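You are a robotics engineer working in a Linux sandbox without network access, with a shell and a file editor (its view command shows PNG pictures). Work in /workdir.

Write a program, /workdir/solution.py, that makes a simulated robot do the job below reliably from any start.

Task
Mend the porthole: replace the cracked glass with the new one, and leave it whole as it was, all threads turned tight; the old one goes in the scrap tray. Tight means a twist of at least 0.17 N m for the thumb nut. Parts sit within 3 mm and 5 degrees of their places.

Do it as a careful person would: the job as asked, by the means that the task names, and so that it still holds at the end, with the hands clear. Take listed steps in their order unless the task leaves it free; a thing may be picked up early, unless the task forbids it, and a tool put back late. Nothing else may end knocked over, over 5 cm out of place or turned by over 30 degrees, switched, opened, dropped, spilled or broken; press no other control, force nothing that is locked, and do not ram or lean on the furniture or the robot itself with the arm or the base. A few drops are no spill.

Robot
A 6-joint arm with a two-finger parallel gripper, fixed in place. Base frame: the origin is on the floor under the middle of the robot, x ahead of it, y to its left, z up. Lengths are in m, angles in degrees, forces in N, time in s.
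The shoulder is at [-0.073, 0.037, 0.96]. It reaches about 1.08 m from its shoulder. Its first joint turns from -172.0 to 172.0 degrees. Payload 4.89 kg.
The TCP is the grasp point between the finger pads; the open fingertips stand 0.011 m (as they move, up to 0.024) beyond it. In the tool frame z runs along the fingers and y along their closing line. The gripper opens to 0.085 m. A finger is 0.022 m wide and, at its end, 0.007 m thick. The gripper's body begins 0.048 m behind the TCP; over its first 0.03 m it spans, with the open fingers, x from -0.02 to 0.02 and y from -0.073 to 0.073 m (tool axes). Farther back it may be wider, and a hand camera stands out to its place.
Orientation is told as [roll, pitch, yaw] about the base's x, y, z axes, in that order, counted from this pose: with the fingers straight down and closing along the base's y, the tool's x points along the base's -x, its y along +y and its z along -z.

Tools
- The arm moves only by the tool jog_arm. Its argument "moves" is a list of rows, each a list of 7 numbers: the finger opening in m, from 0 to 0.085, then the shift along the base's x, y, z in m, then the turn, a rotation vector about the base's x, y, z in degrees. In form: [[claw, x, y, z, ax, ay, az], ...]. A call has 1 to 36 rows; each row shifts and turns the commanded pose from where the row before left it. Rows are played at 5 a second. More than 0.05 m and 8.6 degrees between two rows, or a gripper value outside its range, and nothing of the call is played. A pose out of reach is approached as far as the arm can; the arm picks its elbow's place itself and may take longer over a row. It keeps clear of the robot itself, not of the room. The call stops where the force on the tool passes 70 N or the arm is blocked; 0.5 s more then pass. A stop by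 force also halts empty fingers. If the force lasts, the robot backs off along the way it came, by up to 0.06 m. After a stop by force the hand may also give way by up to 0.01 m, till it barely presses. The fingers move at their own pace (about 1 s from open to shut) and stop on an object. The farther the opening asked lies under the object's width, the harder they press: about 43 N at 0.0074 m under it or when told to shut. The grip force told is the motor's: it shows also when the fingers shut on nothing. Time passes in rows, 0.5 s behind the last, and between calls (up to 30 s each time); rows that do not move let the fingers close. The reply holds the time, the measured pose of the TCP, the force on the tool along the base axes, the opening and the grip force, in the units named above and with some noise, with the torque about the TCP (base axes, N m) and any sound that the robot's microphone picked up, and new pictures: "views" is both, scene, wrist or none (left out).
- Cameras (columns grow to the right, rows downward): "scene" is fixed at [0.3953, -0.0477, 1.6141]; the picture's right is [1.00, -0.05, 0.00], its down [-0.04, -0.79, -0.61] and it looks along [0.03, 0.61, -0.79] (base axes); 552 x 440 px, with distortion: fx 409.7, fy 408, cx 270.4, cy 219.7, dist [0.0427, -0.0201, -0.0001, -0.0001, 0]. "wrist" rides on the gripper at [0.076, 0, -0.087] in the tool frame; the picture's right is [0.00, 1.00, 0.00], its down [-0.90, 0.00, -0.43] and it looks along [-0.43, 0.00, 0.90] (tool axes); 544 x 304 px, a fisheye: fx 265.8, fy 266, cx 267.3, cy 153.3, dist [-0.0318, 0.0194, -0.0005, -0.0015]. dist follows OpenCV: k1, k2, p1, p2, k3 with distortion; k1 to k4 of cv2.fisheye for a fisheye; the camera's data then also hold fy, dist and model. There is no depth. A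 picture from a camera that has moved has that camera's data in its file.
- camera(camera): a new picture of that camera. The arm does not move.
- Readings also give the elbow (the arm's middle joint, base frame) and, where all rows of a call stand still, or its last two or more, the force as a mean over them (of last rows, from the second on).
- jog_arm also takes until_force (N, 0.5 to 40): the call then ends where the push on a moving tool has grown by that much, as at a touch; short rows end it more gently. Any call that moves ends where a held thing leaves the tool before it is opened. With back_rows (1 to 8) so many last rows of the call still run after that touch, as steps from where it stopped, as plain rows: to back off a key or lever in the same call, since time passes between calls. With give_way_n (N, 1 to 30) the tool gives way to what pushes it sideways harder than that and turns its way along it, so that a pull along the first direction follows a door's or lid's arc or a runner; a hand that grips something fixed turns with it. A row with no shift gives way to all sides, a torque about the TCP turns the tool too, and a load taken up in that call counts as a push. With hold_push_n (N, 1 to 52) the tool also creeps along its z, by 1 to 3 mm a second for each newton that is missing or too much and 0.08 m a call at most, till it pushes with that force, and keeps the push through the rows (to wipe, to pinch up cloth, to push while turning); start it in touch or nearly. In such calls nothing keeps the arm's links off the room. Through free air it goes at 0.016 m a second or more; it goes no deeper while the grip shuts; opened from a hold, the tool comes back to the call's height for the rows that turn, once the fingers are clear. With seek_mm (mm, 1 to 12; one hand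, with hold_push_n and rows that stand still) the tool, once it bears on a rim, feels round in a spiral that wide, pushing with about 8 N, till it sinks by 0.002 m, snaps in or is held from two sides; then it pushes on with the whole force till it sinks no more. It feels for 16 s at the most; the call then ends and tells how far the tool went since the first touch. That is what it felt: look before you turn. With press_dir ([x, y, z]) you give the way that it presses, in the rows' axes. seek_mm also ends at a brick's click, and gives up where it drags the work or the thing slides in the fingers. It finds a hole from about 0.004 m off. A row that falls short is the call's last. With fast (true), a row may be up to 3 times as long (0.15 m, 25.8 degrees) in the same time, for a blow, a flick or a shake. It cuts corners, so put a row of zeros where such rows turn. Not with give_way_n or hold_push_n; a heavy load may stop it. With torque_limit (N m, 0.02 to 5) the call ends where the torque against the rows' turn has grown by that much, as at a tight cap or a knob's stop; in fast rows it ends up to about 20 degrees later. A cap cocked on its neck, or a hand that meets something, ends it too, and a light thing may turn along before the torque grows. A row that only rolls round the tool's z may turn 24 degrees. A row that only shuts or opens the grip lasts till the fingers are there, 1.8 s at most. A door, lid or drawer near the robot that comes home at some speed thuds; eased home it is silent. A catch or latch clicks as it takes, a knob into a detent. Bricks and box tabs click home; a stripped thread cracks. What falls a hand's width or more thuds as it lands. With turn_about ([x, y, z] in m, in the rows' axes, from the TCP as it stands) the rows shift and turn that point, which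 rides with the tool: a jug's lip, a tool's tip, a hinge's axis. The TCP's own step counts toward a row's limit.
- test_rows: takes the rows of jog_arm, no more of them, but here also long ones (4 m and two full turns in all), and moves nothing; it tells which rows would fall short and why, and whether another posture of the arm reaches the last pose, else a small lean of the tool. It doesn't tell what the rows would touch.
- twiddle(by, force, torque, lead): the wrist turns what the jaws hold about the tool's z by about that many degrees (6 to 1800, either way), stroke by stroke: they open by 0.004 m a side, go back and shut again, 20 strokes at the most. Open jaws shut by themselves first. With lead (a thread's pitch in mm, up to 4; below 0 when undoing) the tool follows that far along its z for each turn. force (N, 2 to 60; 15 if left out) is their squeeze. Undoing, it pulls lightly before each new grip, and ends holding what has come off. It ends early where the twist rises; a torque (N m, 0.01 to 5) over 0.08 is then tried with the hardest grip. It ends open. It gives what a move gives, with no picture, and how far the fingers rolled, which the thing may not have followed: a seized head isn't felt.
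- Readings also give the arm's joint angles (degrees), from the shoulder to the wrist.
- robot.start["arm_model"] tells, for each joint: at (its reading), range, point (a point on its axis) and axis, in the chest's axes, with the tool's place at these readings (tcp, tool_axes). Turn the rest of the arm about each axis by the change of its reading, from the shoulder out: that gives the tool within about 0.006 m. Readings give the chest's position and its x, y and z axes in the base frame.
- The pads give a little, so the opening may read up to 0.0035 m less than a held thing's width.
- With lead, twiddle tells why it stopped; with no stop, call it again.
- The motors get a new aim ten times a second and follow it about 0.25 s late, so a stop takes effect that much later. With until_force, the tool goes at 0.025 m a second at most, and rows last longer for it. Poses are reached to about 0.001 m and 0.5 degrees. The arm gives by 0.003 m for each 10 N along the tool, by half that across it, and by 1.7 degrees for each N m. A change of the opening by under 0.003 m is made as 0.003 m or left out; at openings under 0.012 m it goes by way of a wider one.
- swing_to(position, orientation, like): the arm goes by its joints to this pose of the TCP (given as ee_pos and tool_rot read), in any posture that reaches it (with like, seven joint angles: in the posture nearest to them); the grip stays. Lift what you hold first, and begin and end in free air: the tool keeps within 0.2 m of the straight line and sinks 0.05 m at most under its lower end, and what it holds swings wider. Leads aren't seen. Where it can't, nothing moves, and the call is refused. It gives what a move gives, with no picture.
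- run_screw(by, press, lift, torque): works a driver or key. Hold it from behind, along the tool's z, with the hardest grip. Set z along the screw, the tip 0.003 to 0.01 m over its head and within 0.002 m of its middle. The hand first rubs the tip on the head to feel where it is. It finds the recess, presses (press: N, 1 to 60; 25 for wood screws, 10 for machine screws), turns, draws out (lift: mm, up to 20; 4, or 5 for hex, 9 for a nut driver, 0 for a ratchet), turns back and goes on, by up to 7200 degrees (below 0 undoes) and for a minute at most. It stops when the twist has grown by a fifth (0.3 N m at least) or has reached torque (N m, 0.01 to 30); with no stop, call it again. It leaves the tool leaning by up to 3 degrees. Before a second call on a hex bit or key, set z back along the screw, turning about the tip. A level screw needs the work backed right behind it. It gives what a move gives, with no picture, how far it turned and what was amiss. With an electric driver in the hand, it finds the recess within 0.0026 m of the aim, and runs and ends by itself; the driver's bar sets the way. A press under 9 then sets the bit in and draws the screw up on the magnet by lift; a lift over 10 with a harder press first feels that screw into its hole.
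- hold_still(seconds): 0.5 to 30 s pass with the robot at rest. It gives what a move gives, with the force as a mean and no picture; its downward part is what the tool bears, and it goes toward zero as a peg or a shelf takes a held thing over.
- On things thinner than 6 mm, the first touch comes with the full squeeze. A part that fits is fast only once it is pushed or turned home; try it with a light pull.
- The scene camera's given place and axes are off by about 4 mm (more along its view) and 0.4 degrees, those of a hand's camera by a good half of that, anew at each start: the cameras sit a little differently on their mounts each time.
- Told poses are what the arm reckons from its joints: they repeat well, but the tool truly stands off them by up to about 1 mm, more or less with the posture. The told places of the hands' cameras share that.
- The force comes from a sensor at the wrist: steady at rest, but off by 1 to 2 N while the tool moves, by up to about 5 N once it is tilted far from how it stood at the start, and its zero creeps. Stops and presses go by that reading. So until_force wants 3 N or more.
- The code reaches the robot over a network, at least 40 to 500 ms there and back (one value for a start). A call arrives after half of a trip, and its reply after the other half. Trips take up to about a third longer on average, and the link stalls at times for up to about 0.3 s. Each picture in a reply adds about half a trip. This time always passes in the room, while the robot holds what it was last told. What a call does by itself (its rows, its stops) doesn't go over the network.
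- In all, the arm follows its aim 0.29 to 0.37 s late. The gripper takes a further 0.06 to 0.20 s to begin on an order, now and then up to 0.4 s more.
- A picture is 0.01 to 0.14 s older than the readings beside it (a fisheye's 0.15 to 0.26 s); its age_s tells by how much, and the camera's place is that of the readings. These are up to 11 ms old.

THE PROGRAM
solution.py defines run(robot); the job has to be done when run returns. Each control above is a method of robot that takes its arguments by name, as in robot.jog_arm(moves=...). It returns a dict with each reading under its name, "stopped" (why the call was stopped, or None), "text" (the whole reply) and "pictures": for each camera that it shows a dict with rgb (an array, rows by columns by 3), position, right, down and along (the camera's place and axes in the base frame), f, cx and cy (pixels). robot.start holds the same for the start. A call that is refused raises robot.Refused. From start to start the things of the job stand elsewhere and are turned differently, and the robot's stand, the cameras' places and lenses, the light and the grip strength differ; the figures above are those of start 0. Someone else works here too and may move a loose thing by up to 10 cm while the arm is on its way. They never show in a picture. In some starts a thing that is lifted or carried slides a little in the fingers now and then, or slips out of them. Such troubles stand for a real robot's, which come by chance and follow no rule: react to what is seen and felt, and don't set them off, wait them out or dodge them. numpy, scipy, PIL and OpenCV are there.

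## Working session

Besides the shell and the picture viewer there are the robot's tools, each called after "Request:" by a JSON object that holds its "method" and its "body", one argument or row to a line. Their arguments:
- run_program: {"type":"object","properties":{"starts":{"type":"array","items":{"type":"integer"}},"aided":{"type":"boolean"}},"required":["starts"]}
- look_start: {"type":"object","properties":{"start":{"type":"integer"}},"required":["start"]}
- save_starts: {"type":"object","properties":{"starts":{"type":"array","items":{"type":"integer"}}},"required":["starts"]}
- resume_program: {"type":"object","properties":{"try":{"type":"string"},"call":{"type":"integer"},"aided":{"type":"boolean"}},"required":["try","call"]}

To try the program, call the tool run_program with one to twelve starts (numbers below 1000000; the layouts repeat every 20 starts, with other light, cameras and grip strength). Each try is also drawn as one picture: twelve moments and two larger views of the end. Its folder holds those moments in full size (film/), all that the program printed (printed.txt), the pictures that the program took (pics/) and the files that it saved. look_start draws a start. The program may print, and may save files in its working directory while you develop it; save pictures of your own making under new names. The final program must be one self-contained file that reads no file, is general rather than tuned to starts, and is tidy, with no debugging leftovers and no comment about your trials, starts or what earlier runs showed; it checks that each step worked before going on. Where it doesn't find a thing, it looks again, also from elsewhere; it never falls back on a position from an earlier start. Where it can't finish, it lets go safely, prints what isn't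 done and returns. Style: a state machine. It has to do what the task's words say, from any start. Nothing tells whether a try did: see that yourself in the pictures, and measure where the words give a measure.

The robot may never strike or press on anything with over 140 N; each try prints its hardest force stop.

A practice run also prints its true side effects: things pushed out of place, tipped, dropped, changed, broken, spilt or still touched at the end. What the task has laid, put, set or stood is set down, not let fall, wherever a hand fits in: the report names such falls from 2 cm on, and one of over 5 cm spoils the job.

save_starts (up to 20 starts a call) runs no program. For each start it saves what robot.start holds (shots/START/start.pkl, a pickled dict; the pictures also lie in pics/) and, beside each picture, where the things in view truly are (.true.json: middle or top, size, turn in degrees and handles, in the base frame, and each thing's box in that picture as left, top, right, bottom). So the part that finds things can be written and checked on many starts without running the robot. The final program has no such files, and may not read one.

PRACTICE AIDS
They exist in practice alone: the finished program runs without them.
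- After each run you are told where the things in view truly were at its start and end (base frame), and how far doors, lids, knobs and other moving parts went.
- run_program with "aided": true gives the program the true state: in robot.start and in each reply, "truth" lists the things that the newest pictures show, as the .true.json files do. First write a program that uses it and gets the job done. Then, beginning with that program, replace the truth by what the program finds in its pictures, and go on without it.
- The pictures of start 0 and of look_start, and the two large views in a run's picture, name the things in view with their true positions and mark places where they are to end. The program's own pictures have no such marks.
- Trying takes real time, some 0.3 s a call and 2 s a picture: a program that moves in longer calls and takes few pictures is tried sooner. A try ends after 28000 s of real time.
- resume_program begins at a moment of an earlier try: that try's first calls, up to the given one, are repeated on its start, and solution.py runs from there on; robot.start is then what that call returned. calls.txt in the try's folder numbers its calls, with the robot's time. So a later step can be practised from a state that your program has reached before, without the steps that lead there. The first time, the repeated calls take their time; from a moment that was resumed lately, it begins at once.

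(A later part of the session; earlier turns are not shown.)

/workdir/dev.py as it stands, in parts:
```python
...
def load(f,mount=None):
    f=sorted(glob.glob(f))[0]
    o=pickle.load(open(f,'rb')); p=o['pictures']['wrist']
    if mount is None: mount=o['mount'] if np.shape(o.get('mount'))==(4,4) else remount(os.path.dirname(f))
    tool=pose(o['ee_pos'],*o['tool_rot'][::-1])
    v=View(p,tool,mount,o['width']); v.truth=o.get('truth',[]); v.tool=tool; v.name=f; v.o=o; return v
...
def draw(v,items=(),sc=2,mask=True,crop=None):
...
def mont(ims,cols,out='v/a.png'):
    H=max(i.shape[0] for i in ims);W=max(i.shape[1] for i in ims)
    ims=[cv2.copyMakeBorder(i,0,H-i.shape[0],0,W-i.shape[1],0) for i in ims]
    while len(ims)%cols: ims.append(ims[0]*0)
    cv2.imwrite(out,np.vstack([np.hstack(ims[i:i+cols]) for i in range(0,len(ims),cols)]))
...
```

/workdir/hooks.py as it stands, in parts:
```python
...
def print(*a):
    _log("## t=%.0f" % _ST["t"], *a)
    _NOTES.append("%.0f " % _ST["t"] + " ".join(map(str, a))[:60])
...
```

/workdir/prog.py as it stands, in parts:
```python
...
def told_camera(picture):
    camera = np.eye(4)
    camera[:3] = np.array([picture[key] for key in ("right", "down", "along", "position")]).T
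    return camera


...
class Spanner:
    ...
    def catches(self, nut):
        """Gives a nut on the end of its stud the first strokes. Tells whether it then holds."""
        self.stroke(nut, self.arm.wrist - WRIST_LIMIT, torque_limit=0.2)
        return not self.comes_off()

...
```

Request:
{"method": "run_program", "body": {
  "starts": [280,281,282,283,286,289,290,291,292,293],
  "aided": true
}}

```text
start 280: the program ran to its end; ended at 1591 s after 537 calls; force stops 0; side effects: none; picture: runs/020_start280/film.png
truly, at the start (base frame, m): porthole frame middle [0.502, 0.466, 0.774], turned -97.0 degrees; glass middle [0.572, 0.324, 0.758], turned -171.0 degrees; porthole gasket middle [0.502, 0.466, 0.783], turned -97.0 degrees; porthole bezel middle [0.514, 0.464, 0.792], turned -97.0 degrees; porthole guard middle [0.514, 0.464, 0.806], turned -97.0 degrees; thumb nut middle [0.549, 0.46, 0.807], turned -97.0 degrees; thumb nut middle [0.484, 0.509, 0.807], turned -97.0 degrees; thumb nut middle [0.474, 0.428, 0.807], turned -97.0 degrees; cracked glass middle [0.502, 0.466, 0.776], turned -97.0 degrees; scrap top [0.535, 0.66, 0.744], turned -78.0 degrees
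truly, at the end (base frame, m): porthole frame middle [0.498, 0.466, 0.774], turned -97.0 degrees; glass middle [0.572, 0.324, 0.758], turned -171.0 degrees; porthole gasket middle [0.497, 0.466, 0.783], turned -97.0 degrees; porthole bezel middle [0.509, 0.464, 0.792], turned -97.0 degrees; porthole guard middle [0.509, 0.465, 0.806], turned -98.0 degrees; thumb nut middle [0.545, 0.46, 0.807], turned 137.0 degrees; thumb nut middle [0.453, 0.597, 0.747], turned -144.0 degrees; thumb nut middle [0.446, 0.355, 0.747], turned -51.0 degrees; cracked glass middle [0.498, 0.465, 0.776], turned -97.0 degrees; scrap top [0.536, 0.662, 0.744], turned -78.0 degrees; scrap tray middle [0.536, 0.662, 0.756], turned -78.0 degrees; porthole parts board middle [0.618, 0.229, 0.745], turned -93.0 degrees; white plug middle [0.546, 0.085, 0.746], turned -90.0 degrees; leaflet middle [0.91, 0.479, 0.873], turned -89.0 degrees; white plug middle [0.546, 0.055, 0.746], turned -90.0 degrees; duster middle [0.648, 0.819, 0.76], its own corners [[0.53, 0.824, 0.741], [0.651, 0.878, 0.741], [0.76, 0.739, 0.765], [0.728, 0.833, 0.758]], 21% lying open
cpu 142 9 notes; 1586 Not done: fit guard, fit nuts, tighten nuts, test nuts

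start 281: the program ran to its end; ended at 1166 s after 539 calls; force stops 0; side effects: none; picture: runs/020_start281/film.png
truly, at the start (base frame, m): porthole frame middle [0.531, 0.366, 0.774], turned -84.0 degrees; glass middle [0.69, 0.198, 0.758], turned -148.0 degrees; porthole gasket middle [0.531, 0.366, 0.783], turned -84.0 degrees; porthole bezel middle [0.543, 0.367, 0.792], turned -84.0 degrees; porthole guard middle [0.543, 0.367, 0.806], turned -84.0 degrees; thumb nut middle [0.578, 0.371, 0.807], turned -84.0 degrees; thumb nut middle [0.504, 0.405, 0.807], turned -84.0 degrees; thumb nut middle [0.512, 0.324, 0.807], turned -84.0 degrees; cracked glass middle [0.531, 0.366, 0.776], turned -84.0 degrees; scrap top [0.621, 0.577, 0.744], turned -106.0 degrees; scrap tray middle [0.621, 0.577, 0.756], turned -106.0 degrees
truly, at the end (base frame, m): porthole frame middle [0.53, 0.366, 0.774], turned -85.0 degrees; glass middle [0.53, 0.367, 0.776], turned -142.0 degrees; porthole gasket middle [0.531, 0.366, 0.784], turned -85.0 degrees; porthole bezel middle [0.543, 0.368, 0.792], turned -85.0 degrees; porthole guard middle [0.542, 0.368, 0.806], turned -85.0 degrees; thumb nut middle [0.577, 0.371, 0.807], turned -22.0 degrees; thumb nut middle [0.503, 0.405, 0.808], turned -48.0 degrees; thumb nut middle [0.511, 0.324, 0.808], turned 168.0 degrees; cracked glass middle [0.621, 0.579, 0.752], turned -17.0 degrees; scrap top [0.621, 0.577, 0.744], turned -106.0 degrees; scrap tray middle [0.621, 0.577, 0.756], turned -106.0 degrees; porthole parts board middle [0.691, 0.132, 0.745], turned -92.0 degrees; leaflet middle [0.948, 0.351, 0.873], turned -89.0 degrees; duster middle [0.698, 0.719, 0.76], its own corners [[0.58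, 0.724, 0.741], [0.701, 0.778, 0.741], [0.81, 0.639, 0.765], [0.778, 0.733, 0.758]], 21% lying open; white plug middle [0.596, -0.015, 0.746], turned -90.0 degrees
cpu 35 1 notes; 1162 Done: the porthole has its new glass and is tight; the old g

start 282: the program ran to its end; ended at 1256 s after 537 calls; force stops 0; side effects: none; picture: runs/020_start282/film.png
truly, at the start (base frame, m): porthole frame middle [0.573, 0.47, 0.774], turned -78.0 degrees; glass middle [0.557, 0.308, 0.755], turned -69.0 degrees; porthole gasket middle [0.573, 0.47, 0.783], turned -78.0 degrees; porthole bezel middle [0.585, 0.473, 0.792], turned -78.0 degrees; porthole guard middle [0.585, 0.473, 0.806], turned -78.0 degrees; thumb nut middle [0.619, 0.48, 0.807], turned -78.0 degrees; thumb nut middle [0.542, 0.505, 0.807], turned -78.0 degrees; thumb nut middle [0.559, 0.426, 0.807], turned -78.0 degrees; cracked glass middle [0.573, 0.47, 0.776], turned -78.0 degrees; scrap top [0.672, 0.661, 0.744], turned -96.0 degrees; white plug middle [0.596, 0.085, 0.746], turned -90.0 degrees; white plug middle [0.596, 0.055, 0.746], turned -90.0 degrees; red plug middle [0.598, 0.025, 0.746], turned -90.0 degrees; red plug middle [0.598, -0.005, 0.746], turned -90.0 degrees; porthole parts board middle [0.675, 0.23, 0.745], turned -90.0 degrees; white lead middle [0.698, 0.07, 0.743]
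truly, at the end (base frame, m): porthole frame middle [0.572, 0.47, 0.774], turned -78.0 degrees; glass middle [0.572, 0.471, 0.776], turned -72.0 degrees; porthole gasket middle [0.573, 0.471, 0.784], turned -78.0 degrees; porthole bezel middle [0.584, 0.473, 0.792], turned -78.0 degrees; porthole guard middle [0.584, 0.473, 0.806], turned -78.0 degrees; thumb nut middle [0.618, 0.48, 0.807], turned -64.0 degrees; thumb nut middle [0.541, 0.506, 0.808], turned -122.0 degrees; thumb nut middle [0.558, 0.426, 0.808], turned 157.0 degrees; cracked glass middle [0.673, 0.661, 0.752], turned -96.0 degrees; scrap top [0.672, 0.661, 0.744], turned -96.0 degrees; scrap tray middle [0.672, 0.661, 0.756], turned -96.0 degrees; porthole parts board middle [0.675, 0.23, 0.745], turned -90.0 degrees; leaflet middle [0.949, 0.459, 0.873], turned -94.0 degrees; duster middle [0.698, 0.819, 0.76], its own corners [[0.58, 0.824, 0.741], [0.701, 0.878, 0.741], [0.81, 0.739, 0.765], [0.778, 0.833, 0.758]], 21% lying open; white plug middle [0.596, 0.085, 0.746], turned -90.0 degrees
cpu 35 1 notes; 1252 Done: the porthole has its new glass and is tight; the old g

start 283: the program ran to its end; ended at 1506 s after 548 calls; force stops 0; side effects: none; picture: runs/020_start283/film.png
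truly, at the start (base frame, m): porthole frame middle [0.708, 0.563, 0.774], turned -92.0 degrees; glass middle [0.513, 0.438, 0.756], turned 106.0 degrees; porthole gasket middle [0.708, 0.563, 0.783], turned -92.0 degrees; porthole bezel middle [0.72, 0.562, 0.792], turned -92.0 degrees; porthole guard middle [0.72, 0.562, 0.806], turned -92.0 degrees; thumb nut middle [0.755, 0.561, 0.807], turned -92.0 degrees; thumb nut middle [0.686, 0.604, 0.807], turned -92.0 degrees; thumb nut middle [0.683, 0.523, 0.807], turned -92.0 degrees; cracked glass middle [0.708, 0.563, 0.776], turned -92.0 degrees; scrap top [0.523, 0.766, 0.744], turned -82.0 degrees; yellow plug middle [0.548, -0.025, 0.746], turned -90.0 degrees; yellow plug middle [0.548, 0.005, 0.746], turned -90.0 degrees; blue plug middle [0.548, -0.055, 0.746], turned -90.0 degrees; orange plug middle [0.548, 0.035, 0.746], turned -90.0 degrees; blue plug middle [0.548, -0.085, 0.746], turned -90.0 degrees; orange plug middle [0.548, 0.065, 0.746], turned -90.0 degrees
truly, at the end (base frame, m): porthole frame middle [0.709, 0.563, 0.774], turned -92.0 degrees; glass middle [0.513, 0.438, 0.756], turned 106.0 degrees; porthole gasket middle [0.601, 0.568, 0.759], turned -98.0 degrees; porthole bezel middle [0.423, 0.468, 0.744], turned -85.0 degrees; porthole guard middle [0.513, 0.563, 0.75], turned -93.0 degrees; thumb nut middle [0.589, 0.563, 0.747], turned -48.0 degrees; thumb nut middle [0.588, 0.612, 0.747], turned -50.0 degrees; thumb nut middle [0.574, 0.513, 0.747], turned -35.0 degrees; cracked glass middle [0.709, 0.563, 0.776], turned -93.0 degrees; scrap top [0.523, 0.766, 0.744], turned -82.0 degrees; leaflet middle [0.915, 0.535, 0.873], turned -90.0 degrees; porthole parts board middle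 [0.637, 0.332, 0.745], turned -87.0 degrees; scrap tray middle [0.523, 0.766, 0.756], turned -82.0 degrees; duster middle [0.648, 0.919, 0.76], its own corners [[0.53, 0.924, 0.741], [0.651, 0.978, 0.741], [0.76, 0.839, 0.765], [0.728, 0.933, 0.758]], 21% lying open; white lead middle [0.648, 0.17, 0.743]
cpu 112 36 notes; 1502 Not done: remove gasket, scrap old glass, fit new glass, fit

start 286: the program ran to its end; ended at 1256 s after 500 calls; force stops 0; side effects: none; picture: runs/020_start286/film.png
truly, at the start (base frame, m): porthole frame middle [0.567, 0.465, 0.774], turned -85.0 degrees; glass middle [0.671, 0.29, 0.758], turned 87.0 degrees; porthole gasket middle [0.567, 0.465, 0.783], turned -85.0 degrees; porthole bezel middle [0.579, 0.466, 0.792], turned -85.0 degrees; porthole guard middle [0.579, 0.466, 0.806], turned -85.0 degrees; thumb nut middle [0.614, 0.469, 0.807], turned -85.0 degrees; thumb nut middle [0.54, 0.503, 0.807], turned -85.0 degrees; thumb nut middle [0.547, 0.422, 0.807], turned -85.0 degrees; cracked glass middle [0.567, 0.465, 0.776], turned -85.0 degrees; scrap top [0.625, 0.659, 0.744], turned -93.0 degrees; porthole parts board middle [0.631, 0.224, 0.745], turned -90.0 degrees; white plug middle [0.546, 0.085, 0.746], turned -90.0 degrees; white plug middle [0.546, 0.055, 0.746], turned -90.0 degrees; red plug middle [0.548, 0.025, 0.746], turned -90.0 degrees; red plug middle [0.548, -0.005, 0.746], turned -90.0 degrees
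truly, at the end (base frame, m): porthole frame middle [0.566, 0.466, 0.774], turned -85.0 degrees; glass middle [0.671, 0.29, 0.758], turned 87.0 degrees; porthole gasket middle [0.566, 0.466, 0.783], turned -84.0 degrees; porthole bezel middle [0.578, 0.468, 0.792], turned -84.0 degrees; porthole guard middle [0.578, 0.467, 0.806], turned -84.0 degrees; thumb nut middle [0.613, 0.471, 0.807], turned 121.0 degrees; thumb nut middle [0.539, 0.505, 0.807], turned 124.0 degrees; thumb nut middle [0.546, 0.424, 0.807], turned 115.0 degrees; cracked glass middle [0.566, 0.467, 0.776], turned -64.0 degrees; scrap top [0.625, 0.659, 0.744], turned -93.0 degrees; scrap tray middle [0.625, 0.659, 0.756], turned -93.0 degrees; porthole parts board middle [0.631, 0.224, 0.745], turned -90.0 degrees; leaflet middle [0.891, 0.399, 0.873], turned -91.0 degrees; duster middle [0.648, 0.819, 0.76], its own corners [[0.53, 0.824, 0.741], [0.651, 0.878, 0.741], [0.76, 0.739, 0.765], [0.728, 0.833, 0.758]], 21% lying open; white plug middle [0.546, 0.085, 0.746], turned -90.0 degrees
cpu 45 2 notes; 1252 Done: the porthole has its new glass and is tight; the old g

start 289: the program ran to its end; ended at 1273 s after 501 calls; force stops 0; side effects: none; picture: runs/020_start289/film.png
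truly, at the start (base frame, m): porthole frame middle [0.623, 0.471, 0.774], turned -100.0 degrees; glass middle [0.626, 0.318, 0.758], turned 102.0 degrees; porthole gasket middle [0.623, 0.471, 0.783], turned -100.0 degrees; porthole bezel middle [0.634, 0.468, 0.792], turned -100.0 degrees; porthole guard middle [0.634, 0.468, 0.806], turned -100.0 degrees; thumb nut middle [0.669, 0.462, 0.807], turned -100.0 degrees; thumb nut middle [0.607, 0.515, 0.807], turned -100.0 degrees; thumb nut middle [0.592, 0.435, 0.807], turned -100.0 degrees; cracked glass middle [0.623, 0.471, 0.776], turned -100.0 degrees; scrap top [0.591, 0.675, 0.744], turned -83.0 degrees
truly, at the end (base frame, m): porthole frame middle [0.622, 0.471, 0.774], turned -100.0 degrees; glass middle [0.622, 0.47, 0.776], turned 92.0 degrees; porthole gasket middle [0.622, 0.47, 0.784], turned -99.0 degrees; porthole bezel middle [0.634, 0.469, 0.792], turned -99.0 degrees; porthole guard middle [0.634, 0.469, 0.806], turned -99.0 degrees; thumb nut middle [0.668, 0.463, 0.807], turned -56.0 degrees; thumb nut middle [0.606, 0.515, 0.808], turned -150.0 degrees; thumb nut middle [0.592, 0.435, 0.808], turned -84.0 degrees; cracked glass middle [0.592, 0.675, 0.752], turned -84.0 degrees; scrap top [0.591, 0.675, 0.744], turned -83.0 degrees; scrap tray middle [0.591, 0.675, 0.756], turned -83.0 degrees; porthole parts board middle [0.665, 0.236, 0.745], turned -90.0 degrees; leaflet middle [0.918, 0.49, 0.873], turned -89.0 degrees; duster middle [0.698, 0.819, 0.76], its own corners [[0.58, 0.824, 0.741], [0.701, 0.878, 0.741], [0.81, 0.739, 0.765], [0.778, 0.833, 0.758]], 21% lying open; white plug middle [0.596, 0.085, 0.746], turned -90.0 degrees
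cpu 36 1 notes; 1269 Done: the porthole has its new glass and is tight; the old g

start 290: the program ran to its end; ended at 1508 s after 580 calls; force stops 0; side effects: none; picture: runs/020_start290/film.png
truly, at the start (base frame, m): porthole frame middle [0.708, 0.461, 0.774], turned -97.0 degrees; glass middle [0.543, 0.343, 0.757], turned 120.0 degrees; porthole gasket middle [0.708, 0.461, 0.783], turned -97.0 degrees; porthole bezel middle [0.719, 0.459, 0.792], turned -97.0 degrees; porthole guard middle [0.719, 0.459, 0.806], turned -97.0 degrees; thumb nut middle [0.754, 0.455, 0.807], turned -97.0 degrees; thumb nut middle [0.689, 0.504, 0.807], turned -97.0 degrees; thumb nut middle [0.68, 0.423, 0.807], turned -97.0 degrees; cracked glass middle [0.707, 0.461, 0.776], turned -97.0 degrees; scrap top [0.573, 0.67, 0.744], turned -103.0 degrees
truly, at the end (base frame, m): porthole frame middle [0.706, 0.46, 0.774], turned -97.0 degrees; glass middle [0.707, 0.46, 0.776], turned 82.0 degrees; porthole gasket middle [0.707, 0.46, 0.784], turned -96.0 degrees; porthole bezel middle [0.719, 0.459, 0.792], turned -96.0 degrees; porthole guard middle [0.718, 0.459, 0.806], turned -96.0 degrees; thumb nut middle [0.753, 0.454, 0.807], turned -50.0 degrees; thumb nut middle [0.688, 0.503, 0.808], turned -152.0 degrees; thumb nut middle [0.587, 0.453, 0.747], turned -55.0 degrees; cracked glass middle [0.573, 0.671, 0.752], turned -12.0 degrees; scrap top [0.573, 0.67, 0.744], turned -103.0 degrees; leaflet middle [0.925, 0.405, 0.873], turned -88.0 degrees; porthole parts board middle [0.625, 0.23, 0.745], turned -90.0 degrees; scrap tray middle [0.573, 0.67, 0.756], turned -103.0 degrees; duster middle [0.648, 0.819, 0.76], its own corners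 [[0.53, 0.824, 0.741], [0.651, 0.878, 0.741], [0.76, 0.739, 0.765], [0.728, 0.833, 0.758]], 21% lying open; white lead middle [0.648, 0.07, 0.743]
cpu 132 8 notes; 1504 Not done: fit guard, fit nuts, tighten nuts, test nuts

start 291: the program ran to its end; ended at 1253 s after 519 calls; force stops 0; side effects: none; picture: runs/020_start291/film.png
truly, at the start (base frame, m): porthole frame middle [0.533, 0.475, 0.774], turned -91.0 degrees; glass middle [0.576, 0.344, 0.757], turned 107.0 degrees; porthole gasket middle [0.533, 0.475, 0.783], turned -91.0 degrees; porthole bezel middle [0.545, 0.475, 0.792], turned -91.0 degrees; porthole guard middle [0.545, 0.475, 0.806], turned -91.0 degrees; thumb nut middle [0.58, 0.475, 0.807], turned -91.0 degrees; thumb nut middle [0.51, 0.517, 0.807], turned -91.0 degrees; thumb nut middle [0.509, 0.435, 0.807], turned -91.0 degrees; cracked glass middle [0.533, 0.475, 0.776], turned -91.0 degrees; scrap top [0.534, 0.684, 0.744], turned -101.0 degrees
truly, at the end (base frame, m): porthole frame middle [0.533, 0.476, 0.774], turned -91.0 degrees; glass middle [0.576, 0.344, 0.757], turned 107.0 degrees; porthole gasket middle [0.532, 0.476, 0.783], turned -91.0 degrees; porthole bezel middle [0.544, 0.476, 0.792], turned -91.0 degrees; porthole guard middle [0.544, 0.476, 0.806], turned -90.0 degrees; thumb nut middle [0.58, 0.475, 0.807], turned 134.0 degrees; thumb nut middle [0.51, 0.517, 0.807], turned 144.0 degrees; thumb nut middle [0.508, 0.435, 0.807], turned 132.0 degrees; cracked glass middle [0.533, 0.476, 0.776], turned -91.0 degrees; scrap top [0.534, 0.684, 0.744], turned -101.0 degrees; scrap tray middle [0.534, 0.684, 0.756], turned -101.0 degrees; porthole parts board middle [0.625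, 0.23, 0.745], turned -90.0 degrees; leaflet middle [0.906, 0.466, 0.873], turned -89.0 degrees; duster middle [0.648, 0.819, 0.76], its own corners [[0.53, 0.824, 0.741], [0.651, 0.878, 0.741], [0.76, 0.739, 0.765], [0.728, 0.833, 0.758]], 21% lying open; white plug middle [0.546, 0.085, 0.746], turned -90.0 degrees
cpu 36 1 notes; 1249 Done: the porthole has its new glass and is tight; the old g

start 292: the program ran to its end; ended at 1289 s after 537 calls; force stops 0; side effects: none; picture: runs/020_start292/film.png
truly, at the start (base frame, m): porthole frame middle [0.641, 0.427, 0.774], turned -85.0 degrees; glass middle [0.651, 0.276, 0.758], turned -47.0 degrees; porthole gasket middle [0.641, 0.427, 0.783], turned -85.0 degrees; porthole bezel middle [0.653, 0.428, 0.792], turned -85.0 degrees; porthole guard middle [0.653, 0.428, 0.806], turned -85.0 degrees; thumb nut middle [0.688, 0.431, 0.807], turned -85.0 degrees; thumb nut middle [0.615, 0.466, 0.807], turned -85.0 degrees; thumb nut middle [0.621, 0.385, 0.807], turned -85.0 degrees; cracked glass middle [0.641, 0.427, 0.776], turned -85.0 degrees; scrap top [0.619, 0.616, 0.744], turned -97.0 degrees; scrap tray middle [0.619, 0.616, 0.756], turned -97.0 degrees; porthole parts board middle [0.643, 0.196, 0.745], turned -94.0 degrees
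truly, at the end (base frame, m): porthole frame middle [0.641, 0.427, 0.774], turned -85.0 degrees; glass middle [0.641, 0.428, 0.776], turned -42.0 degrees; porthole gasket middle [0.641, 0.428, 0.783], turned -85.0 degrees; porthole bezel middle [0.653, 0.429, 0.792], turned -86.0 degrees; porthole guard middle [0.653, 0.429, 0.806], turned -86.0 degrees; thumb nut middle [0.688, 0.431, 0.807], turned -47.0 degrees; thumb nut middle [0.614, 0.466, 0.808], turned -162.0 degrees; thumb nut middle [0.621, 0.385, 0.807], turned 126.0 degrees; cracked glass middle [0.62, 0.617, 0.752], turned -98.0 degrees; scrap top [0.619, 0.616, 0.744], turned -97.0 degrees; scrap tray middle [0.619, 0.616, 0.756], turned -97.0 degrees; leaflet middle [0.916, 0.396, 0.873], turned -88.0 degrees; porthole parts board middle [0.643, 0.196, 0.745], turned -94.0 degrees; duster middle [0.648, 0.769, 0.76], its own corners [[0.53, 0.774, 0.741], [0.651, 0.828, 0.741], [0.76, 0.689, 0.765], [0.728, 0.783, 0.758]], 21% lying open; white plug middle [0.546, 0.035, 0.746], turned -90.0 degrees
cpu 36 1 notes; 1284 Done: the porthole has its new glass and is tight; the old g

start 293: the program ran to its end; ended at 1273 s after 515 calls; force stops 0; side effects: none; picture: runs/020_start293/film.png
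truly, at the start (base frame, m): porthole frame middle [0.465, 0.461, 0.774], turned -98.0 degrees; glass middle [0.578, 0.311, 0.758], turned 36.0 degrees; porthole gasket middle [0.465, 0.461, 0.783], turned -98.0 degrees; porthole bezel middle [0.477, 0.46, 0.792], turned -98.0 degrees; porthole guard middle [0.477, 0.46, 0.806], turned -98.0 degrees; thumb nut middle [0.511, 0.455, 0.807], turned -98.0 degrees; thumb nut middle [0.447, 0.505, 0.807], turned -98.0 degrees; thumb nut middle [0.436, 0.424, 0.807], turned -98.0 degrees; cracked glass middle [0.465, 0.461, 0.776], turned -98.0 degrees; scrap top [0.623, 0.669, 0.744], turned -108.0 degrees
truly, at the end (base frame, m): porthole frame middle [0.464, 0.461, 0.774], turned -98.0 degrees; glass middle [0.464, 0.461, 0.776], turned 28.0 degrees; porthole gasket middle [0.464, 0.461, 0.784], turned -97.0 degrees; porthole bezel middle [0.476, 0.46, 0.792], turned -97.0 degrees; porthole guard middle [0.476, 0.46, 0.806], turned -97.0 degrees; thumb nut middle [0.511, 0.455, 0.807], turned -41.0 degrees; thumb nut middle [0.447, 0.505, 0.808], turned -137.0 degrees; thumb nut middle [0.435, 0.424, 0.808], turned -82.0 degrees; cracked glass middle [0.623, 0.67, 0.752], turned -18.0 degrees; scrap top [0.623, 0.669, 0.744], turned -108.0 degrees; scrap tray middle [0.623, 0.669, 0.756], turned -108.0 degrees; porthole parts board middle [0.625, 0.23, 0.745], turned -90.0 degrees; leaflet middle [0.883, 0.489, 0.873], turned -82.0 degrees; white plug middle [0.546, 0.085, 0.746], turned -90.0 degrees; duster middle [0.648, 0.819, 0.76], its own corners [[0.53, 0.824, 0.741], [0.651, 0.878, 0.741], [0.76, 0.739, 0.765], [0.728, 0.833, 0.758]], 21% lying open
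cpu 44 2 notes; 1268 Done: the porthole has its new glass and is tight; the old g
```

```bash
cd /workdir; for s in 280 286 291 281 282 289 290 292 293; do echo "=== $s"; grep "^PROF touch\|^##" runs/020_start$s/log.txt | cut -c1-90 | sed 's/PROF touch //' | head -24| tr '\n' ';' ; echo; done; for s in 286 281 282 292; do echo "=== $s"; grep "^PROF.* nut from" runs/020_start$s/log.txt | cut -c6-290; done
```

```text
=== 280
knob tight 0.4@0.4 0.4@0.2;knob loose 0.3@0.1 0.3@-0.1;bezel before 0.2@0.3 0.3@0.1;glass before -0.1@0.0 -0.1@-0.1;glass after -0.1@0.0 -0.1@-0.2;bezel after 0.5@-0.1 0.5@-0.1;knob after 0.3@0.1 0.3@0.2;## t=715 fit guard: the fingers did not close on the first nut;knob after 0.3@0.2 0.3@0.1;## t=1001 fit guard: the held part slipped out of the fingers;## t=1023 fit guard: the guard does not come free;## t=1134 fit guard: the guard does not come free;## t=1241 fit guard: the guard cannot be taken where it lies;## t=1353 fit guard: the guard does not come free;## t=1470 fit guard: the guard does not come free;## t=1586 fit guard: the guard cannot be taken where it lies;## t=1586 Not done: fit guard, fit nuts, tighten nuts, test nuts;
=== 286
## t=81 find new glass: the new glass is not to be found;knob tight 0.6@-0.3 0.6@0.0;knob loose 0.7@-0.5 0.7@-0.1;bezel before 0.6@0.0 0.6@0.1;glass before 0.0@-0.5 0.0@-0.3;glass after 0.3@1.0 0.3@1.3;bezel after 0.6@0.4 0.6@0.7;knob after 0.4@0.5 0.4@0.7;knob end 0.5@-0.3 0.5@-0.5;## t=1252 Done: the porthole has its new glass and is tight; the old glass is in the tray.;
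=== 291
knob tight 0.5@0.1 0.5@0.7;knob loose 0.6@0.7 0.6@0.7;bezel before 0.5@0.3 0.4@0.4;glass before -0.3@0.0 -0.3@0.3;glass after 0.1@-1.3 0.1@-0.8;bezel after 0.4@-0.1 0.4@0.2;knob after 0.4@0.1 0.4@-0.1;knob end 0.3@0.5 0.3@0.1;## t=1249 Done: the porthole has its new glass and is tight; the old glass is in the tray.;
=== 281
knob tight -0.1@0.2 -0.1@0.2;knob loose 0.1@0.9 0.1@0.4;bezel before -0.1@-0.4 -0.1@-0.3;glass before -0.4@-0.7 -0.4@-0.9;glass after -0.5@0.1 -0.5@-0.1;bezel after -0.2@0.5 -0.2@0.1;knob after 0.1@0.5 0.1@0.4;knob end 0.1@0.1 0.1@0.5;## t=1162 Done: the porthole has its new glass and is tight; the old glass is in the tray.;
=== 282
knob tight 0.2@0.0 0.1@0.0;knob loose -0.2@-0.1 -0.2@-0.2;bezel before -0.0@0.2 -0.0@0.4;glass before -0.6@0.8 -0.6@0.3;glass after -0.5@-0.1 -0.5@-0.5 -0.5@2.1;glass after after press -0.4@-0.1 -0.4@0.0;bezel after -0.1@0.6 -0.1@0.2;knob after -0.2@0.6 -0.2@0.7 -0.2@3.0;knob after after press -0.2@0.6 -0.1@-0.1;knob end 0.1@-0.2 0.1@0.0;## t=1252 Done: the porthole has its new glass and is tight; the old glass is in the tray.;
=== 289
knob tight 0.3@-0.5 0.3@-0.8;knob loose 0.2@0.2 0.2@0.2;bezel before 0.5@0.2 0.4@0.7;glass before -0.3@-0.1 -0.3@1.6;glass after -0.2@0.2 -0.2@0.4 -0.2@2.5;glass after after press -0.1@-0.9 -0.1@-1.3;bezel after 0.0@0.1 0.0@-0.1;knob after 0.3@0.2 0.3@-0.2 0.2@2.7;knob after after press 0.3@-0.5 0.3@-0.3;knob end 0.1@-0.5 0.1@-0.1;## t=1269 Done: the porthole has its new glass and is tight; the old glass is in the tray.;
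=== 290
knob tight 0.1@-1.0 -0.0@-1.1;knob loose -0.0@-0.1 -0.0@-0.4;bezel before -0.0@0.0 -0.0@0.0;glass before -0.5@-0.3 -0.6@0.2;glass after -0.6@0.2 -0.6@0.1;bezel after -0.2@-0.6 -0.2@0.0;knob after -0.1@-0.3 -0.0@-0.4;## t=1018 fit guard: the held part slipped out of the fingers;## t=1034 fit guard: the guard does not come free;## t=1128 fit guard: the guard is not to be found;## t=1207 fit guard: the guard is not to be found;## t=1300 fit guard: the guard is not to be found;## t=1406 fit guard: the guard is not to be found;## t=1499 fit guard: the guard is not to be found;## t=1504 Not done: fit guard, fit nuts, tighten nuts, test nuts;
=== 292
knob tight 0.2@0.1 0.2@0.0;knob loose 0.4@1.0 0.4@-0.1;bezel before 0.2@-0.5 0.2@-0.5;glass before -0.4@0.1 -0.4@0.1;glass after -0.3@0.0 -0.3@0.2;bezel after 0.3@-0.2 0.3@-0.2;knob after 0.2@0.9 0.2@0.7;knob end -0.0@0.7 -0.0@0.7;## t=1284 Done: the porthole has its new glass and is tight; the old glass is in the tray.;
=== 293
knob tight 0.7@0.4 0.7@0.5;knob loose 0.6@0.0 0.6@-0.1;bezel before 0.4@0.0 0.4@0.0;glass before 0.0@0.0 0.0@1.3;glass after 0.1@0.3 0.0@3.1;bezel after 0.1@0.0 0.1@0.0;## t=657 fit guard: the fingers did not close on the guard;knob after 0.4@1.3 0.5@0.0;knob end 0.5@0.3 0.6@0.0;## t=1268 Done: the porthole has its new glass and is tight; the old glass is in the tray.;
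=== 286
first nut from 2031 to 2180: 3 5 4 3 4 3 3 4 4 3 3 3 3 4 3 3 2 3 3 3 5 10 16 15 6 16 23 25 28 44 Fz 0.4
first nut from 2180 to 2161: -14 -24 -22 -17 Fz 0.5
first nut from 2161 to 2180: 23 17 27 44 Fz 0.5
second nut from 2030 to 2350: 2 2 2 2 2 2 2 2 2 2 2 2 4 2 2 2 4 4 2 4 6 10 16 22 22 12 8 24 26 36 36 28 20 8 14 39 38 28 18 6 15 38 38 24 18 8 14 36 38 28 18 6 14 38 38 30 18 8 12 38 36 30 20 8 Fz 0.5
third nut from 2031 to 2184: 4 3 2 1 1 2 2 3 5 7 3 3 2 2 3 3 3 6 9 3 6 11 17 21 26 20 14 4 24 28 44 Fz 1.0
third nut from 2184 to 2166: -19 -30 -26 -21 Fz 0.2
third nut from 2166 to 2184: 24 26 26 43 Fz -0.6
=== 281
first nut from 2031 to 2351: 3 2 2 2 3 2 3 2 2 3 2 1 1 2 2 3 3 2 2 2 2 2 2 2 2 1 2 3 2 1 2 2 3 4 2 2 0 3 2 2 3 3 4 1 2 2 2 2 2 2 2 4 2 1 2 2 1 2 2 2 3 2 3 3 Fz 1.1
second nut from 2030 to 2350: 21 34 27 23 15 4 23 38 29 24 17 8 20 37 31 25 18 11 16 32 28 26 20 12 13 30 35 27 20 9 11 25 35 29 22 12 8 27 36 30 23 12 3 22 33 4 6 8 12 15 13 23 32 29 26 18 8 15 32 33 25 20 10 11 Fz 0.3
third nut from 2030 to 2350: 24 19 12 5 26 34 31 28 19 10 19 37 31 29 22 12 11 30 1 6 5 5 7 10 10 31 32 27 21 17 5 23 33 15 16 19 16 13 17 18 20 29 25 19 14 10 28 26 7 11 19 25 18 15 12 10 20 24 24 20 11 22 25 14 Fz 0.2
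=== 282
first nut from 2030 to 2350: 3 3 4 4 4 2 3 3 3 3 3 3 4 2 2 4 2 3 2 4 3 2 4 1 5 4 4 3 3 4 4 4 4 4 4 5 3 3 4 5 3 3 2 3 3 4 4 4 3 3 3 3 4 3 4 4 5 4 5 4 2 3 3 4 Fz 0.6
second nut from 2030 to 2200: 3 4 8 16 27 26 29 29 29 21 12 13 30 37 28 29 21 11 6 31 32 27 26 18 1 19 34 39 32 23 14 8 26 43 Fz -0.1
second nut from 2200 to 2181: -1 2 -24 -19 Fz 0.4
second nut from 2181 to 2220: 20 26 28 32 28 22 12 13 Fz 0.5
third nut from 2030 to 2350: 6 19 14 9 19 21 23 26 32 35 22 20 12 13 26 32 30 29 20 13 12 26 16 17 16 11 17 22 27 30 27 27 23 15 6 10 33 33 26 24 20 8 3 23 32 27 31 22 15 1 17 37 32 27 20 11 1 17 31 28 24 20 16 2 Fz 1.0
=== 292
first nut from 2030 to 2350: 2 2 2 3 2 2 3 2 3 3 2 4 1 2 3 3 2 3 2 2 3 2 2 5 1 3 3 4 2 3 3 2 3 2 3 3 3 2 3 2 2 3 4 4 1 1 4 4 3 3 4 3 4 3 4 3 3 3 3 4 3 4 3 1 Fz -3.9
second nut from 2030 to 2349: 6 10 3 16 9 5 8 17 31 29 25 18 15 3 13 24 28 26 22 15 6 22 32 31 25 21 10 21 36 33 26 20 13 16 32 32 27 21 12 15 31 33 30 24 15 10 29 35 33 22 18 10 19 10 17 17 19 -3 22 12 5 11 13 22 Fz 0.3
third nut from 2030 to 2349: 11 11 11 9 14 16 16 14 13 5 16 18 17 19 13 18 7 22 18 24 25 20 17 15 10 5 18 26 20 16 14 -1 8 4 17 25 19 19 10 11 -3 10 14 26 15 21 10 -1 9 27 26 20 15 11 13 19 36 34 27 21 16 13 29 36 Fz 0.4
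```

```bash
cd /workdir && for s in 020_start286 020_start291 020_start281 020_start282 020_start292 019_start260; do echo "=== $s"; grep -B4 -A4 "^PROF catches first" runs/$s/log.txt | grep -v "^--" | sed 's/until_force/uf/; s/torque_limit/tl/; s/stopped in row.*/STOP/; s/\[[-0-9.]*, [-0-9.]*, \(0\.8[0-9]*\)\] \[[^]]*\]/z\1/' | cut -c1-120; done | head -84
```

```text
=== 020_start286
  c258 t=790.0 n=10 uf=4 z0.8368 F [-0.6, 0.0, 0.4] Tz 0.01 w 0.0248 42.9 q7 -155.4 STOP
LOWER first nut 0.0
  c259 t=793.8 n=14 tl=0.2 z0.8359 F [-0.9, 0.2, -0.2] Tz 0.04 w 0.0248 43.3 q7 165.9 
  c260 t=795.2 n=3 uf=5 z0.8359 F [-1.2, 0.0, -0.4] Tz -0.01 w 0.0248 42.6 q7 165.9 STOP
PROF catches first nut 0.0 True
  c261 t=799.5 n=15  z0.8357 F [-0.5, 0.0, 0.0] Tz 0.0 w 0.0336 0.0 q7 -165.7 
  c262 t=803.9 n=16 tl=0.3 z0.835 F [-0.3, 0.4, 0.4] Tz 0.03 w 0.0248 35.5 q7 166.3 
  c263 t=808.0 n=15  z0.8353 F [-0.4, -0.5, 0.2] Tz 0.0 w 0.0328 0.2 q7 -166.5 
  c264 t=812.6 n=16 tl=0.3 z0.8342 F [0.0, -0.4, 0.1] Tz 0.04 w 0.0248 43.4 q7 165.9 
=== 020_start291
  c248 t=740.2 n=11 uf=4 z0.8369 F [-0.7, 0.1, -0.2] Tz -0.02 w 0.0248 32.0 q7 -155.4 STOP
LOWER first nut 0.1
  c249 t=744.2 n=14 tl=0.2 z0.8358 F [-0.3, 0.3, 0.0] Tz 0.02 w 0.0243 31.6 q7 165.9 
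  c250 t=745.7 n=3 uf=5 z0.8358 F [-1.4, 0.6, -1.6] Tz -0.01 w 0.0243 31.8 q7 166.0 STOP
PROF catches first nut 0.1 True
  c251 t=749.8 n=15  z0.8362 F [-0.8, 0.7, -0.4] Tz -0.01 w 0.0335 0.1 q7 -165.7 
  c252 t=754.3 n=16 tl=0.3 z0.8353 F [-0.1, 0.4, -0.6] Tz 0.01 w 0.0248 30.4 q7 165.8 
  c253 t=758.8 n=15  z0.8356 F [-0.8, 0.1, -0.8] Tz -0.01 w 0.0335 0.2 q7 -165.6 
  c254 t=763.3 n=16 tl=0.3 z0.8347 F [0.6, 0.8, -0.4] Tz 0.02 w 0.0248 30.0 q7 166.3 
=== 020_start281
  c244 t=693.1 n=10 uf=4 z0.837 F [0.0, 0.9, -2.0] Tz -0.04 w 0.0248 34.3 q7 -155.9 STOP
LOWER first nut 0.0
  c245 t=696.6 n=14 tl=0.2 z0.8359 F [-0.9, 1.2, -2.5] Tz 0.04 w 0.0243 35.0 q7 166.0 
  c246 t=697.9 n=3 uf=5 z0.8359 F [-2.2, 0.7, -0.5] Tz -0.01 w 0.0243 35.0 q7 166.0 STOP
PROF catches first nut 0.0 True
  c247 t=702.0 n=15  z0.8361 F [-0.9, 0.9, 0.1] Tz -0.01 w 0.0336 0.0 q7 -166.1 
  c248 t=706.5 n=16 tl=0.3 z0.8352 F [-1.6, 1.0, -0.1] Tz 0.03 w 0.0248 28.8 q7 165.9 
  c249 t=710.6 n=15  z0.8351 F [-1.0, 1.2, 0.7] Tz -0.01 w 0.0336 0.1 q7 -166.3 
  c250 t=714.9 n=16 tl=0.3 z0.8345 F [-0.6, 0.7, -0.2] Tz 0.03 w 0.0248 29.3 q7 166.1 
=== 020_start282
  c262 t=764.1 n=11 uf=4 z0.8368 F [-0.5, 0.1, 0.4] Tz 0.01 w 0.0248 35.8 q7 -155.6 STOP
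LOWER first nut -0.5
  c263 t=767.7 n=14 tl=0.2 z0.8359 F [0.0, 0.5, 0.3] Tz 0.02 w 0.0248 36.0 q7 165.7 
  c264 t=769.1 n=3 uf=5 z0.8359 F [-1.4, -0.9, -1.1] Tz -0.02 w 0.0248 35.4 q7 166.1 STOP
PROF catches first nut -0.5 True
  c265 t=773.3 n=15  z0.8359 F [-0.5, -0.1, 0.3] Tz 0.01 w 0.0329 0.1 q7 -165.9 
  c266 t=777.7 n=16 tl=0.3 z0.8352 F [2.9, 0.9, 0.4] Tz 0.02 w 0.0248 43.7 q7 165.6 
  c267 t=782.1 n=15  z0.8355 F [0.0, -0.3, 0.3] Tz 0.01 w 0.0336 0.1 q7 -165.7 
  c268 t=786.7 n=16 tl=0.3 z0.8347 F [0.0, -3.0, 0.3] Tz 0.04 w 0.0248 43.3 q7 166.1 
=== 020_start292
  c244 t=751.5 n=10 uf=4 z0.8373 F [0.0, 0.0, 0.1] Tz 0.02 w 0.0248 32.6 q7 -155.4 STOP
LOWER first nut 0.3
  c245 t=755.3 n=14 tl=0.2 z0.8363 F [-1.1, -0.6, 0.5] Tz 0.04 w 0.0248 32.2 q7 165.6 
  c246 t=756.7 n=3 uf=5 z0.8363 F [-1.7, -1.0, -0.6] Tz 0.03 w 0.0248 32.6 q7 165.7 STOP
PROF catches first nut 0.3 True
  c247 t=761.0 n=15  z0.8365 F [-0.6, 0.0, 0.2] Tz 0.03 w 0.0329 0.0 q7 -165.7 
  c248 t=765.5 n=16 tl=0.3 z0.8358 F [-0.5, -0.9, -0.1] Tz 0.05 w 0.0248 26.3 q7 166.1 
  c249 t=769.9 n=15  z0.8357 F [0.0, 0.0, -0.1] Tz 0.01 w 0.0329 0.1 q7 -166.1 
  c250 t=774.6 n=16 tl=0.3 z0.8348 F [0.6, -2.7, -0.6] Tz 0.03 w 0.0248 26.2 q7 166.1 
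=== 019_start260
  c54 t=162.6 n=8 uf=4 z0.8372 F [-0.5, 0.9, 1.4] Tz 0.01 w 0.0248 33.3 q7 -155.3 STOP
LOWER first nut 0.4
  c55 t=166.5 n=14 tl=0.2 z0.8361 F [-0.1, 0.4, 0.9] Tz 0.04 w 0.0248 33.4 q7 165.6 
  c56 t=167.9 n=3 uf=5 z0.8361 F [-0.5, 0.2, 0.3] Tz 0.01 w 0.0248 33.1 q7 165.7 STOP
PROF catches first nut 0.4 True
  c57 t=171.9 n=15  z0.8364 F [-0.2, 0.8, 0.3] Tz 0.0 w 0.0336 0.0 q7 -166.0 
  c58 t=176.4 n=16 tl=0.3 z0.8356 F [-3.7, 0.4, 0.0] Tz 0.02 w 0.0248 30.1 q7 166.0 
  c59 t=180.4 n=15  z0.8357 F [0.2, 0.8, 0.5] Tz 0.01 w 0.0328 0.1 q7 -166.0 
  c60 t=184.9 n=16 tl=0.3 z0.8347 F [-1.4, 2.6, 0.2] Tz 0.02 w 0.0248 30.1 q7 166.1 
  c185 t=433.5 n=7 uf=4 z0.8372 F [-0.2, 0.1, -0.5] Tz 0.01 w 0.024 28.7 q7 -155.4 STOP
LOWER first nut 0.3
  c186 t=437.1 n=14 tl=0.2 z0.8372 F [0.0, 0.2, -1.4] Tz 0.03 w 0.024 28.8 q7 165.7 
  c187 t=438.5 n=3 uf=5 z0.8373 F [0.2, 0.4, 0.4] Tz -0.01 w 0.024 29.3 q7 165.7 STOP
PROF catches first nut 0.3 True
  c188 t=442.7 n=15  z0.8372 F [-0.1, 0.1, 0.6] Tz 0.0 w 0.0336 0.1 q7 -165.8 
  c189 t=447.2 n=16 tl=0.3 z0.835 F [-3.4, 4.4, 0.5] Tz 0.04 w 0.024 29.6 q7 166.0 
  c190 t=451.6 n=15  z0.8351 F [-0.5, 0.6, 0.8] Tz 0.0 w 0.0336 0.2 q7 -166.1 
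  c191 t=456.1 n=16 tl=0.3 z0.8345 F [-3.9, 4.6, 0.8] Tz -0.01 w 0.0243 29.5 q7 166.3 
  c310 t=701.8 n=11 uf=4 z0.8371 F [0.3, 0.2, 1.0] Tz 0.02 w 0.0248 36.9 q7 -155.5 STOP
LOWER first nut -0.0
  c311 t=705.5 n=14 tl=0.2 z0.836 F [0.7, -2.3, 1.3] Tz 0.05 w 0.0248 36.6 q7 166.1 
  c312 t=706.9 n=3 uf=5 z0.836 F [-0.3, 0.3, 0.4] Tz 0.0 w 0.0248 36.2 q7 166.0 STOP
PROF catches first nut -0.0 True
  c313 t=711.0 n=15  z0.8362 F [0.9, 0.6, 0.5] Tz 0.01 w 0.0336 0.0 q7 -165.9 
  c314 t=715.4 n=16 tl=0.3 z0.8354 F [1.6, -3.2, 0.3] Tz 0.03 w 0.0248 31.2 q7 165.9 
  c315 t=719.5 n=15  z0.8354 F [0.1, -0.5, 0.6] Tz 0.01 w 0.0336 0.0 q7 -166.0 
  c316 t=724.2 n=16 tl=0.3 z0.8348 F [0.4, -3.0, 0.2] Tz 0.03 w 0.0248 34.0 q7 166.2 
```

```bash
cd /workdir && grep "^PROF twiddle" runs/019_start272/log.txt | sed 's/.*chest axes[^|]*|//' ; grep -h "sound\|heard" runs/02*/log.txt runs/019*/log.txt | sed 's/.*q7 [-0-9.]* //' | sort | uniq -c | sort -rn | head; grep -n "^PROF NUTS" runs/020_start281/log.txt runs/020_start282/log.txt runs/020_start292/log.txt | cut -c18-260; python3 - <<'E'
import pickle
o=pickle.load(open('/workdir/runs/020_start281/040.pkl','rb'))
print([k for k in o]); print(o['text']); 
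for t in o['truth']: print(t)
E
```

```text
 fingers rolled: 199.0 | strokes: 3 | stopped: the twist at the wrist rose to the torque asked for
 fingers rolled: 103.0 | strokes: 3 | stopped: the twist at the wrist rose to the torque asked for
 fingers rolled: 46.0 | strokes: 2 | stopped: the twist at the wrist rose to the torque asked for
 fingers rolled: 0.0 | strokes: 2 | stopped: the twist at the wrist rose to the torque asked for
 fingers rolled: 16.0 | strokes: 2 | stopped: the twist at the wrist rose to the torque asked for
 fingers rolled: 18.0 | strokes: 2 | stopped: the twist at the wrist rose to the torque asked for
/log.txt:484:PROF NUTS seat ['-60 z807', '-', '-'] [('gasket', [0.531, 0.367, 0.784], 2), ('bezel', [0.543, 0.368, 0.792], 2), ('guard', [0.543, 0.368, 0.807], 2)]
/log.txt:597:PROF NUTS seat ['-49 z807', '-57 z808', '-'] [('gasket', [0.531, 0.366, 0.784], 1), ('bezel', [0.543, 0.367, 0.792], 1), ('guard', [0.542, 0.368, 0.806], 1)]
/log.txt:712:PROF NUTS seat ['-24 z807', '-48 z808', '160 z808'] [('gasket', [0.531, 0.367, 0.784], 0), ('bezel', [0.543, 0.368, 0.792], 0), ('guard', [0.542, 0.368, 0.806], 0)]
/log.txt:504:PROF NUTS seat ['-71 z807', '-', '-'] [('gasket', [0.573, 0.471, 0.784], 1), ('bezel', [0.585, 0.473, 0.792], 2), ('guard', [0.585, 0.474, 0.807], 2)]
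/log.txt:601:PROF NUTS seat ['-68 z807', '-132 z808', '-'] [('gasket', [0.573, 0.47, 0.784], 1), ('bezel', [0.585, 0.473, 0.792], 1), ('guard', [0.585, 0.473, 0.806], 1)]
/log.txt:714:PROF NUTS seat ['-67 z807', '-126 z808', '150 z808'] [('gasket', [0.573, 0.471, 0.784], 0), ('bezel', [0.584, 0.473, 0.792], 0), ('guard', [0.584, 0.473, 0.806], 0)]
/log.txt:484:PROF NUTS seat ['-63 z807', '-', '-'] [('gasket', [0.641, 0.428, 0.784], 1), ('bezel', [0.653, 0.429, 0.792], 2), ('guard', [0.653, 0.429, 0.807], 2)]
/log.txt:597:PROF NUTS seat ['-51 z807', '-171 z808', '-'] [('gasket', [0.641, 0.427, 0.784], 0), ('bezel', [0.653, 0.428, 0.792], 0), ('guard', [0.653, 0.429, 0.806], 0)]
/log.txt:710:PROF NUTS seat ['-49 z807', '-162 z808', '124 z807'] [('gasket', [0.641, 0.428, 0.783], 0), ('bezel', [0.653, 0.429, 0.792], 0), ('guard', [0.653, 0.429, 0.806], 0)]
['stopped', 'text', 'time', 'ee_pos', 'tool_rot', 'ft_force', 'mean force', 'wrist_torque', 'width', 'grip_force', 'joint angles', 'elbow', "joints allow a turn about the tool's z of", 'chest position', 'chest axes', 'truth', 'pictures', 'mount']
time: 514.5
ee_pos: [0.5295, 0.3665, 0.86]
tool_rot: [0.3, 0.1, 159.6]
ft_force: [-0.4, 0.7, 0.4]
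mean force: [-0.55, 0.55, 0.35]
wrist_torque: [-0.11, -0.05, 0.0]
width: 0.0848
grip_force: 0.1
joint angles: [25.1, 24.3, 0.0, 104.3, 128.5, 90.2, -134.5]
elbow: [0.216, 0.081, 1.347]
joints allow a turn about the tool's z of: [310.0, -40.0]
chest position: [-0.0, 0.0, 0.96]
chest axes: [[1.0, 0.0, 0.0], [0.0, 1.0, 0.0], [0.0, 0.0, 1.0]]
{'name': 'porthole frame', 'centre': [0.531, 0.366, 0.774], 'size': [0.17, 0.17, 0.069], 'yaw': -85.0, 'tilt': 0, 'foot_top_z': [0.74, 0.809]}
{'name': 'glass', 'centre': [0.531, 0.367, 0.776], 'size': [0.052, 0.052, 0.016], 'yaw': -142.0, 'tilt': 0, 'foot_top_z': [0.768, 0.784]}
{'name': 'porthole gasket', 'centre': [0.46, 0.199, 0.744], 'size': [0.058, 0.058, 0.008], 'yaw': -85.0, 'tilt': 0, 'foot_top_z': [0.74, 0.748]}
{'name': 'porthole bezel', 'centre': [0.472, 0.2, 0.752], 'size': [0.099, 0.088, 0.009], 'yaw': -85.0, 'tilt': 0, 'foot_top_z': [0.748, 0.757]}
{'name': 'porthole guard', 'centre': [0.391, 0.272, 0.75], 'size': [0.099, 0.088, 0.02], 'yaw': -85.0, 'tilt': 0, 'foot_top_z': [0.74, 0.76]}
{'name': 'thumb nut', 'centre': [0.659, 0.389, 0.747], 'size': [0.025, 0.025, 0.014], 'yaw': -54.0, 'tilt': 0, 'foot_top_z': [0.74, 0.754]}
{'name': 'thumb nut', 'centre': [0.507, 0.487, 0.747], 'size': [0.025, 0.025, 0.014], 'yaw': -48.0, 'tilt': 0, 'foot_top_z': [0.74, 0.754]}
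{'name': 'thumb nut', 'centre': [0.531, 0.247, 0.747], 'size': [0.025, 0.025, 0.014], 'yaw': -55.0, 'tilt': 0, 'foot_top_z': [0.74, 0.754]}
{'name': 'cracked glass', 'centre': [0.621, 0.579, 0.752], 'size': [0.052, 0.052, 0.016], 'yaw': -17.0, 'tilt': 0, 'foot_top_z': [0.744, 0.76]}
{'name': 'scrap', 'top': [0.621, 0.577, 0.744], 'size': [0.124, 0.114], 'yaw': -106.0}
{'name': 'scrap tray', 'centre': [0.621, 0.577, 0.756], 'size': [0.13, 0.12, 0.032], 'yaw': -106.0, 'tilt': 0, 'foot_top_z': [0.74, 0.772]}
{'name': 'porthole parts board', 'centre': [0.691, 0.132, 0.745], 'size': [0.23, 0.23, 0.01], 'yaw': -92.0, 'tilt': 0, 'foot_top_z': [0.74, 0.75]}
{'name': 'white plug', 'centre': [0.596, -0.015, 0.746], 'size': [0.012, 0.012, 0.05], 'yaw': -90.0, 'tilt': 90, 'foot_top_z': [0.74, 0.752]}
{'name': 'duster', 'centre': [0.698, 0.719, 0.76], 'corners': [[0.596, 0.772, 0.757], [0.58, 0.724, 0.741], [0.81, 0.639, 0.765], [0.792, 0.767, 0.742]], 'top_z': 0.807, 'own_corners': [[0.58, 0.724, 0.741], [0.701, 0.778, 0.741], [0.81, 0.639, 0.765], [0.778, 0.733, 0.758]], 'lies_open': 0.21}
{'name': 'leaflet', 'centre': [0.948, 0.351, 0.873], 'size': [0.42, 0.193, 0.265], 'yaw': -89.0, 'tilt': 0, 'foot_top_z': [0.74, 1.005]}
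{'name': 'white plug', 'centre': [0.596, -0.045, 0.746], 'size': [0.012, 0.012, 0.05], 'yaw': -90.0, 'tilt': 90, 'foot_top_z': [0.74, 0.752]}
```

```bash
cd /workdir && cat > t9.py <<'E'
from dev import *
best=[]
for d in ('020_start281','020_start290','018_start245','020_start289'):
  for f in sorted(glob.glob('runs/%s/[0-9]*.pkl'%d))[1:110]:
    o=pickle.load(open(f,'rb'))
    if 'wrist' not in o['pictures']: continue
    t=[t for t in o.get('truth',[]) if t['name']=='leaflet']
    if not t: continue
    c=told_camera(o['pictures']['wrist']); r=np.array(t[0]['centre'])-c[:3,3]
    cosv=r@c[:3,2]/np.linalg.norm(r); best.append((cosv*(r[0]/np.linalg.norm(r))/np.linalg.norm(r)**.3,f))
best.sort(reverse=True); print(best[:4])
ims=[draw(load(f),sc=2,mask=False) for _,f in best[:1]]
s=cv2.imread('start0/pics/000_scene.png'); ims.append(cv2.resize(s,None,fx=1.4,fy=1.4))
mont(ims,2)
E
python3 t9.py
```

```text
[(np.float64(1.1070519475146803), 'runs/020_start290/094.pkl'), (np.float64(1.0066397493262342), 'runs/020_start290/078.pkl'), (np.float64(0.945159333697588), 'runs/020_start290/105.pkl'), (np.float64(0.9239812113903637), 'runs/020_start290/077.pkl')]
```

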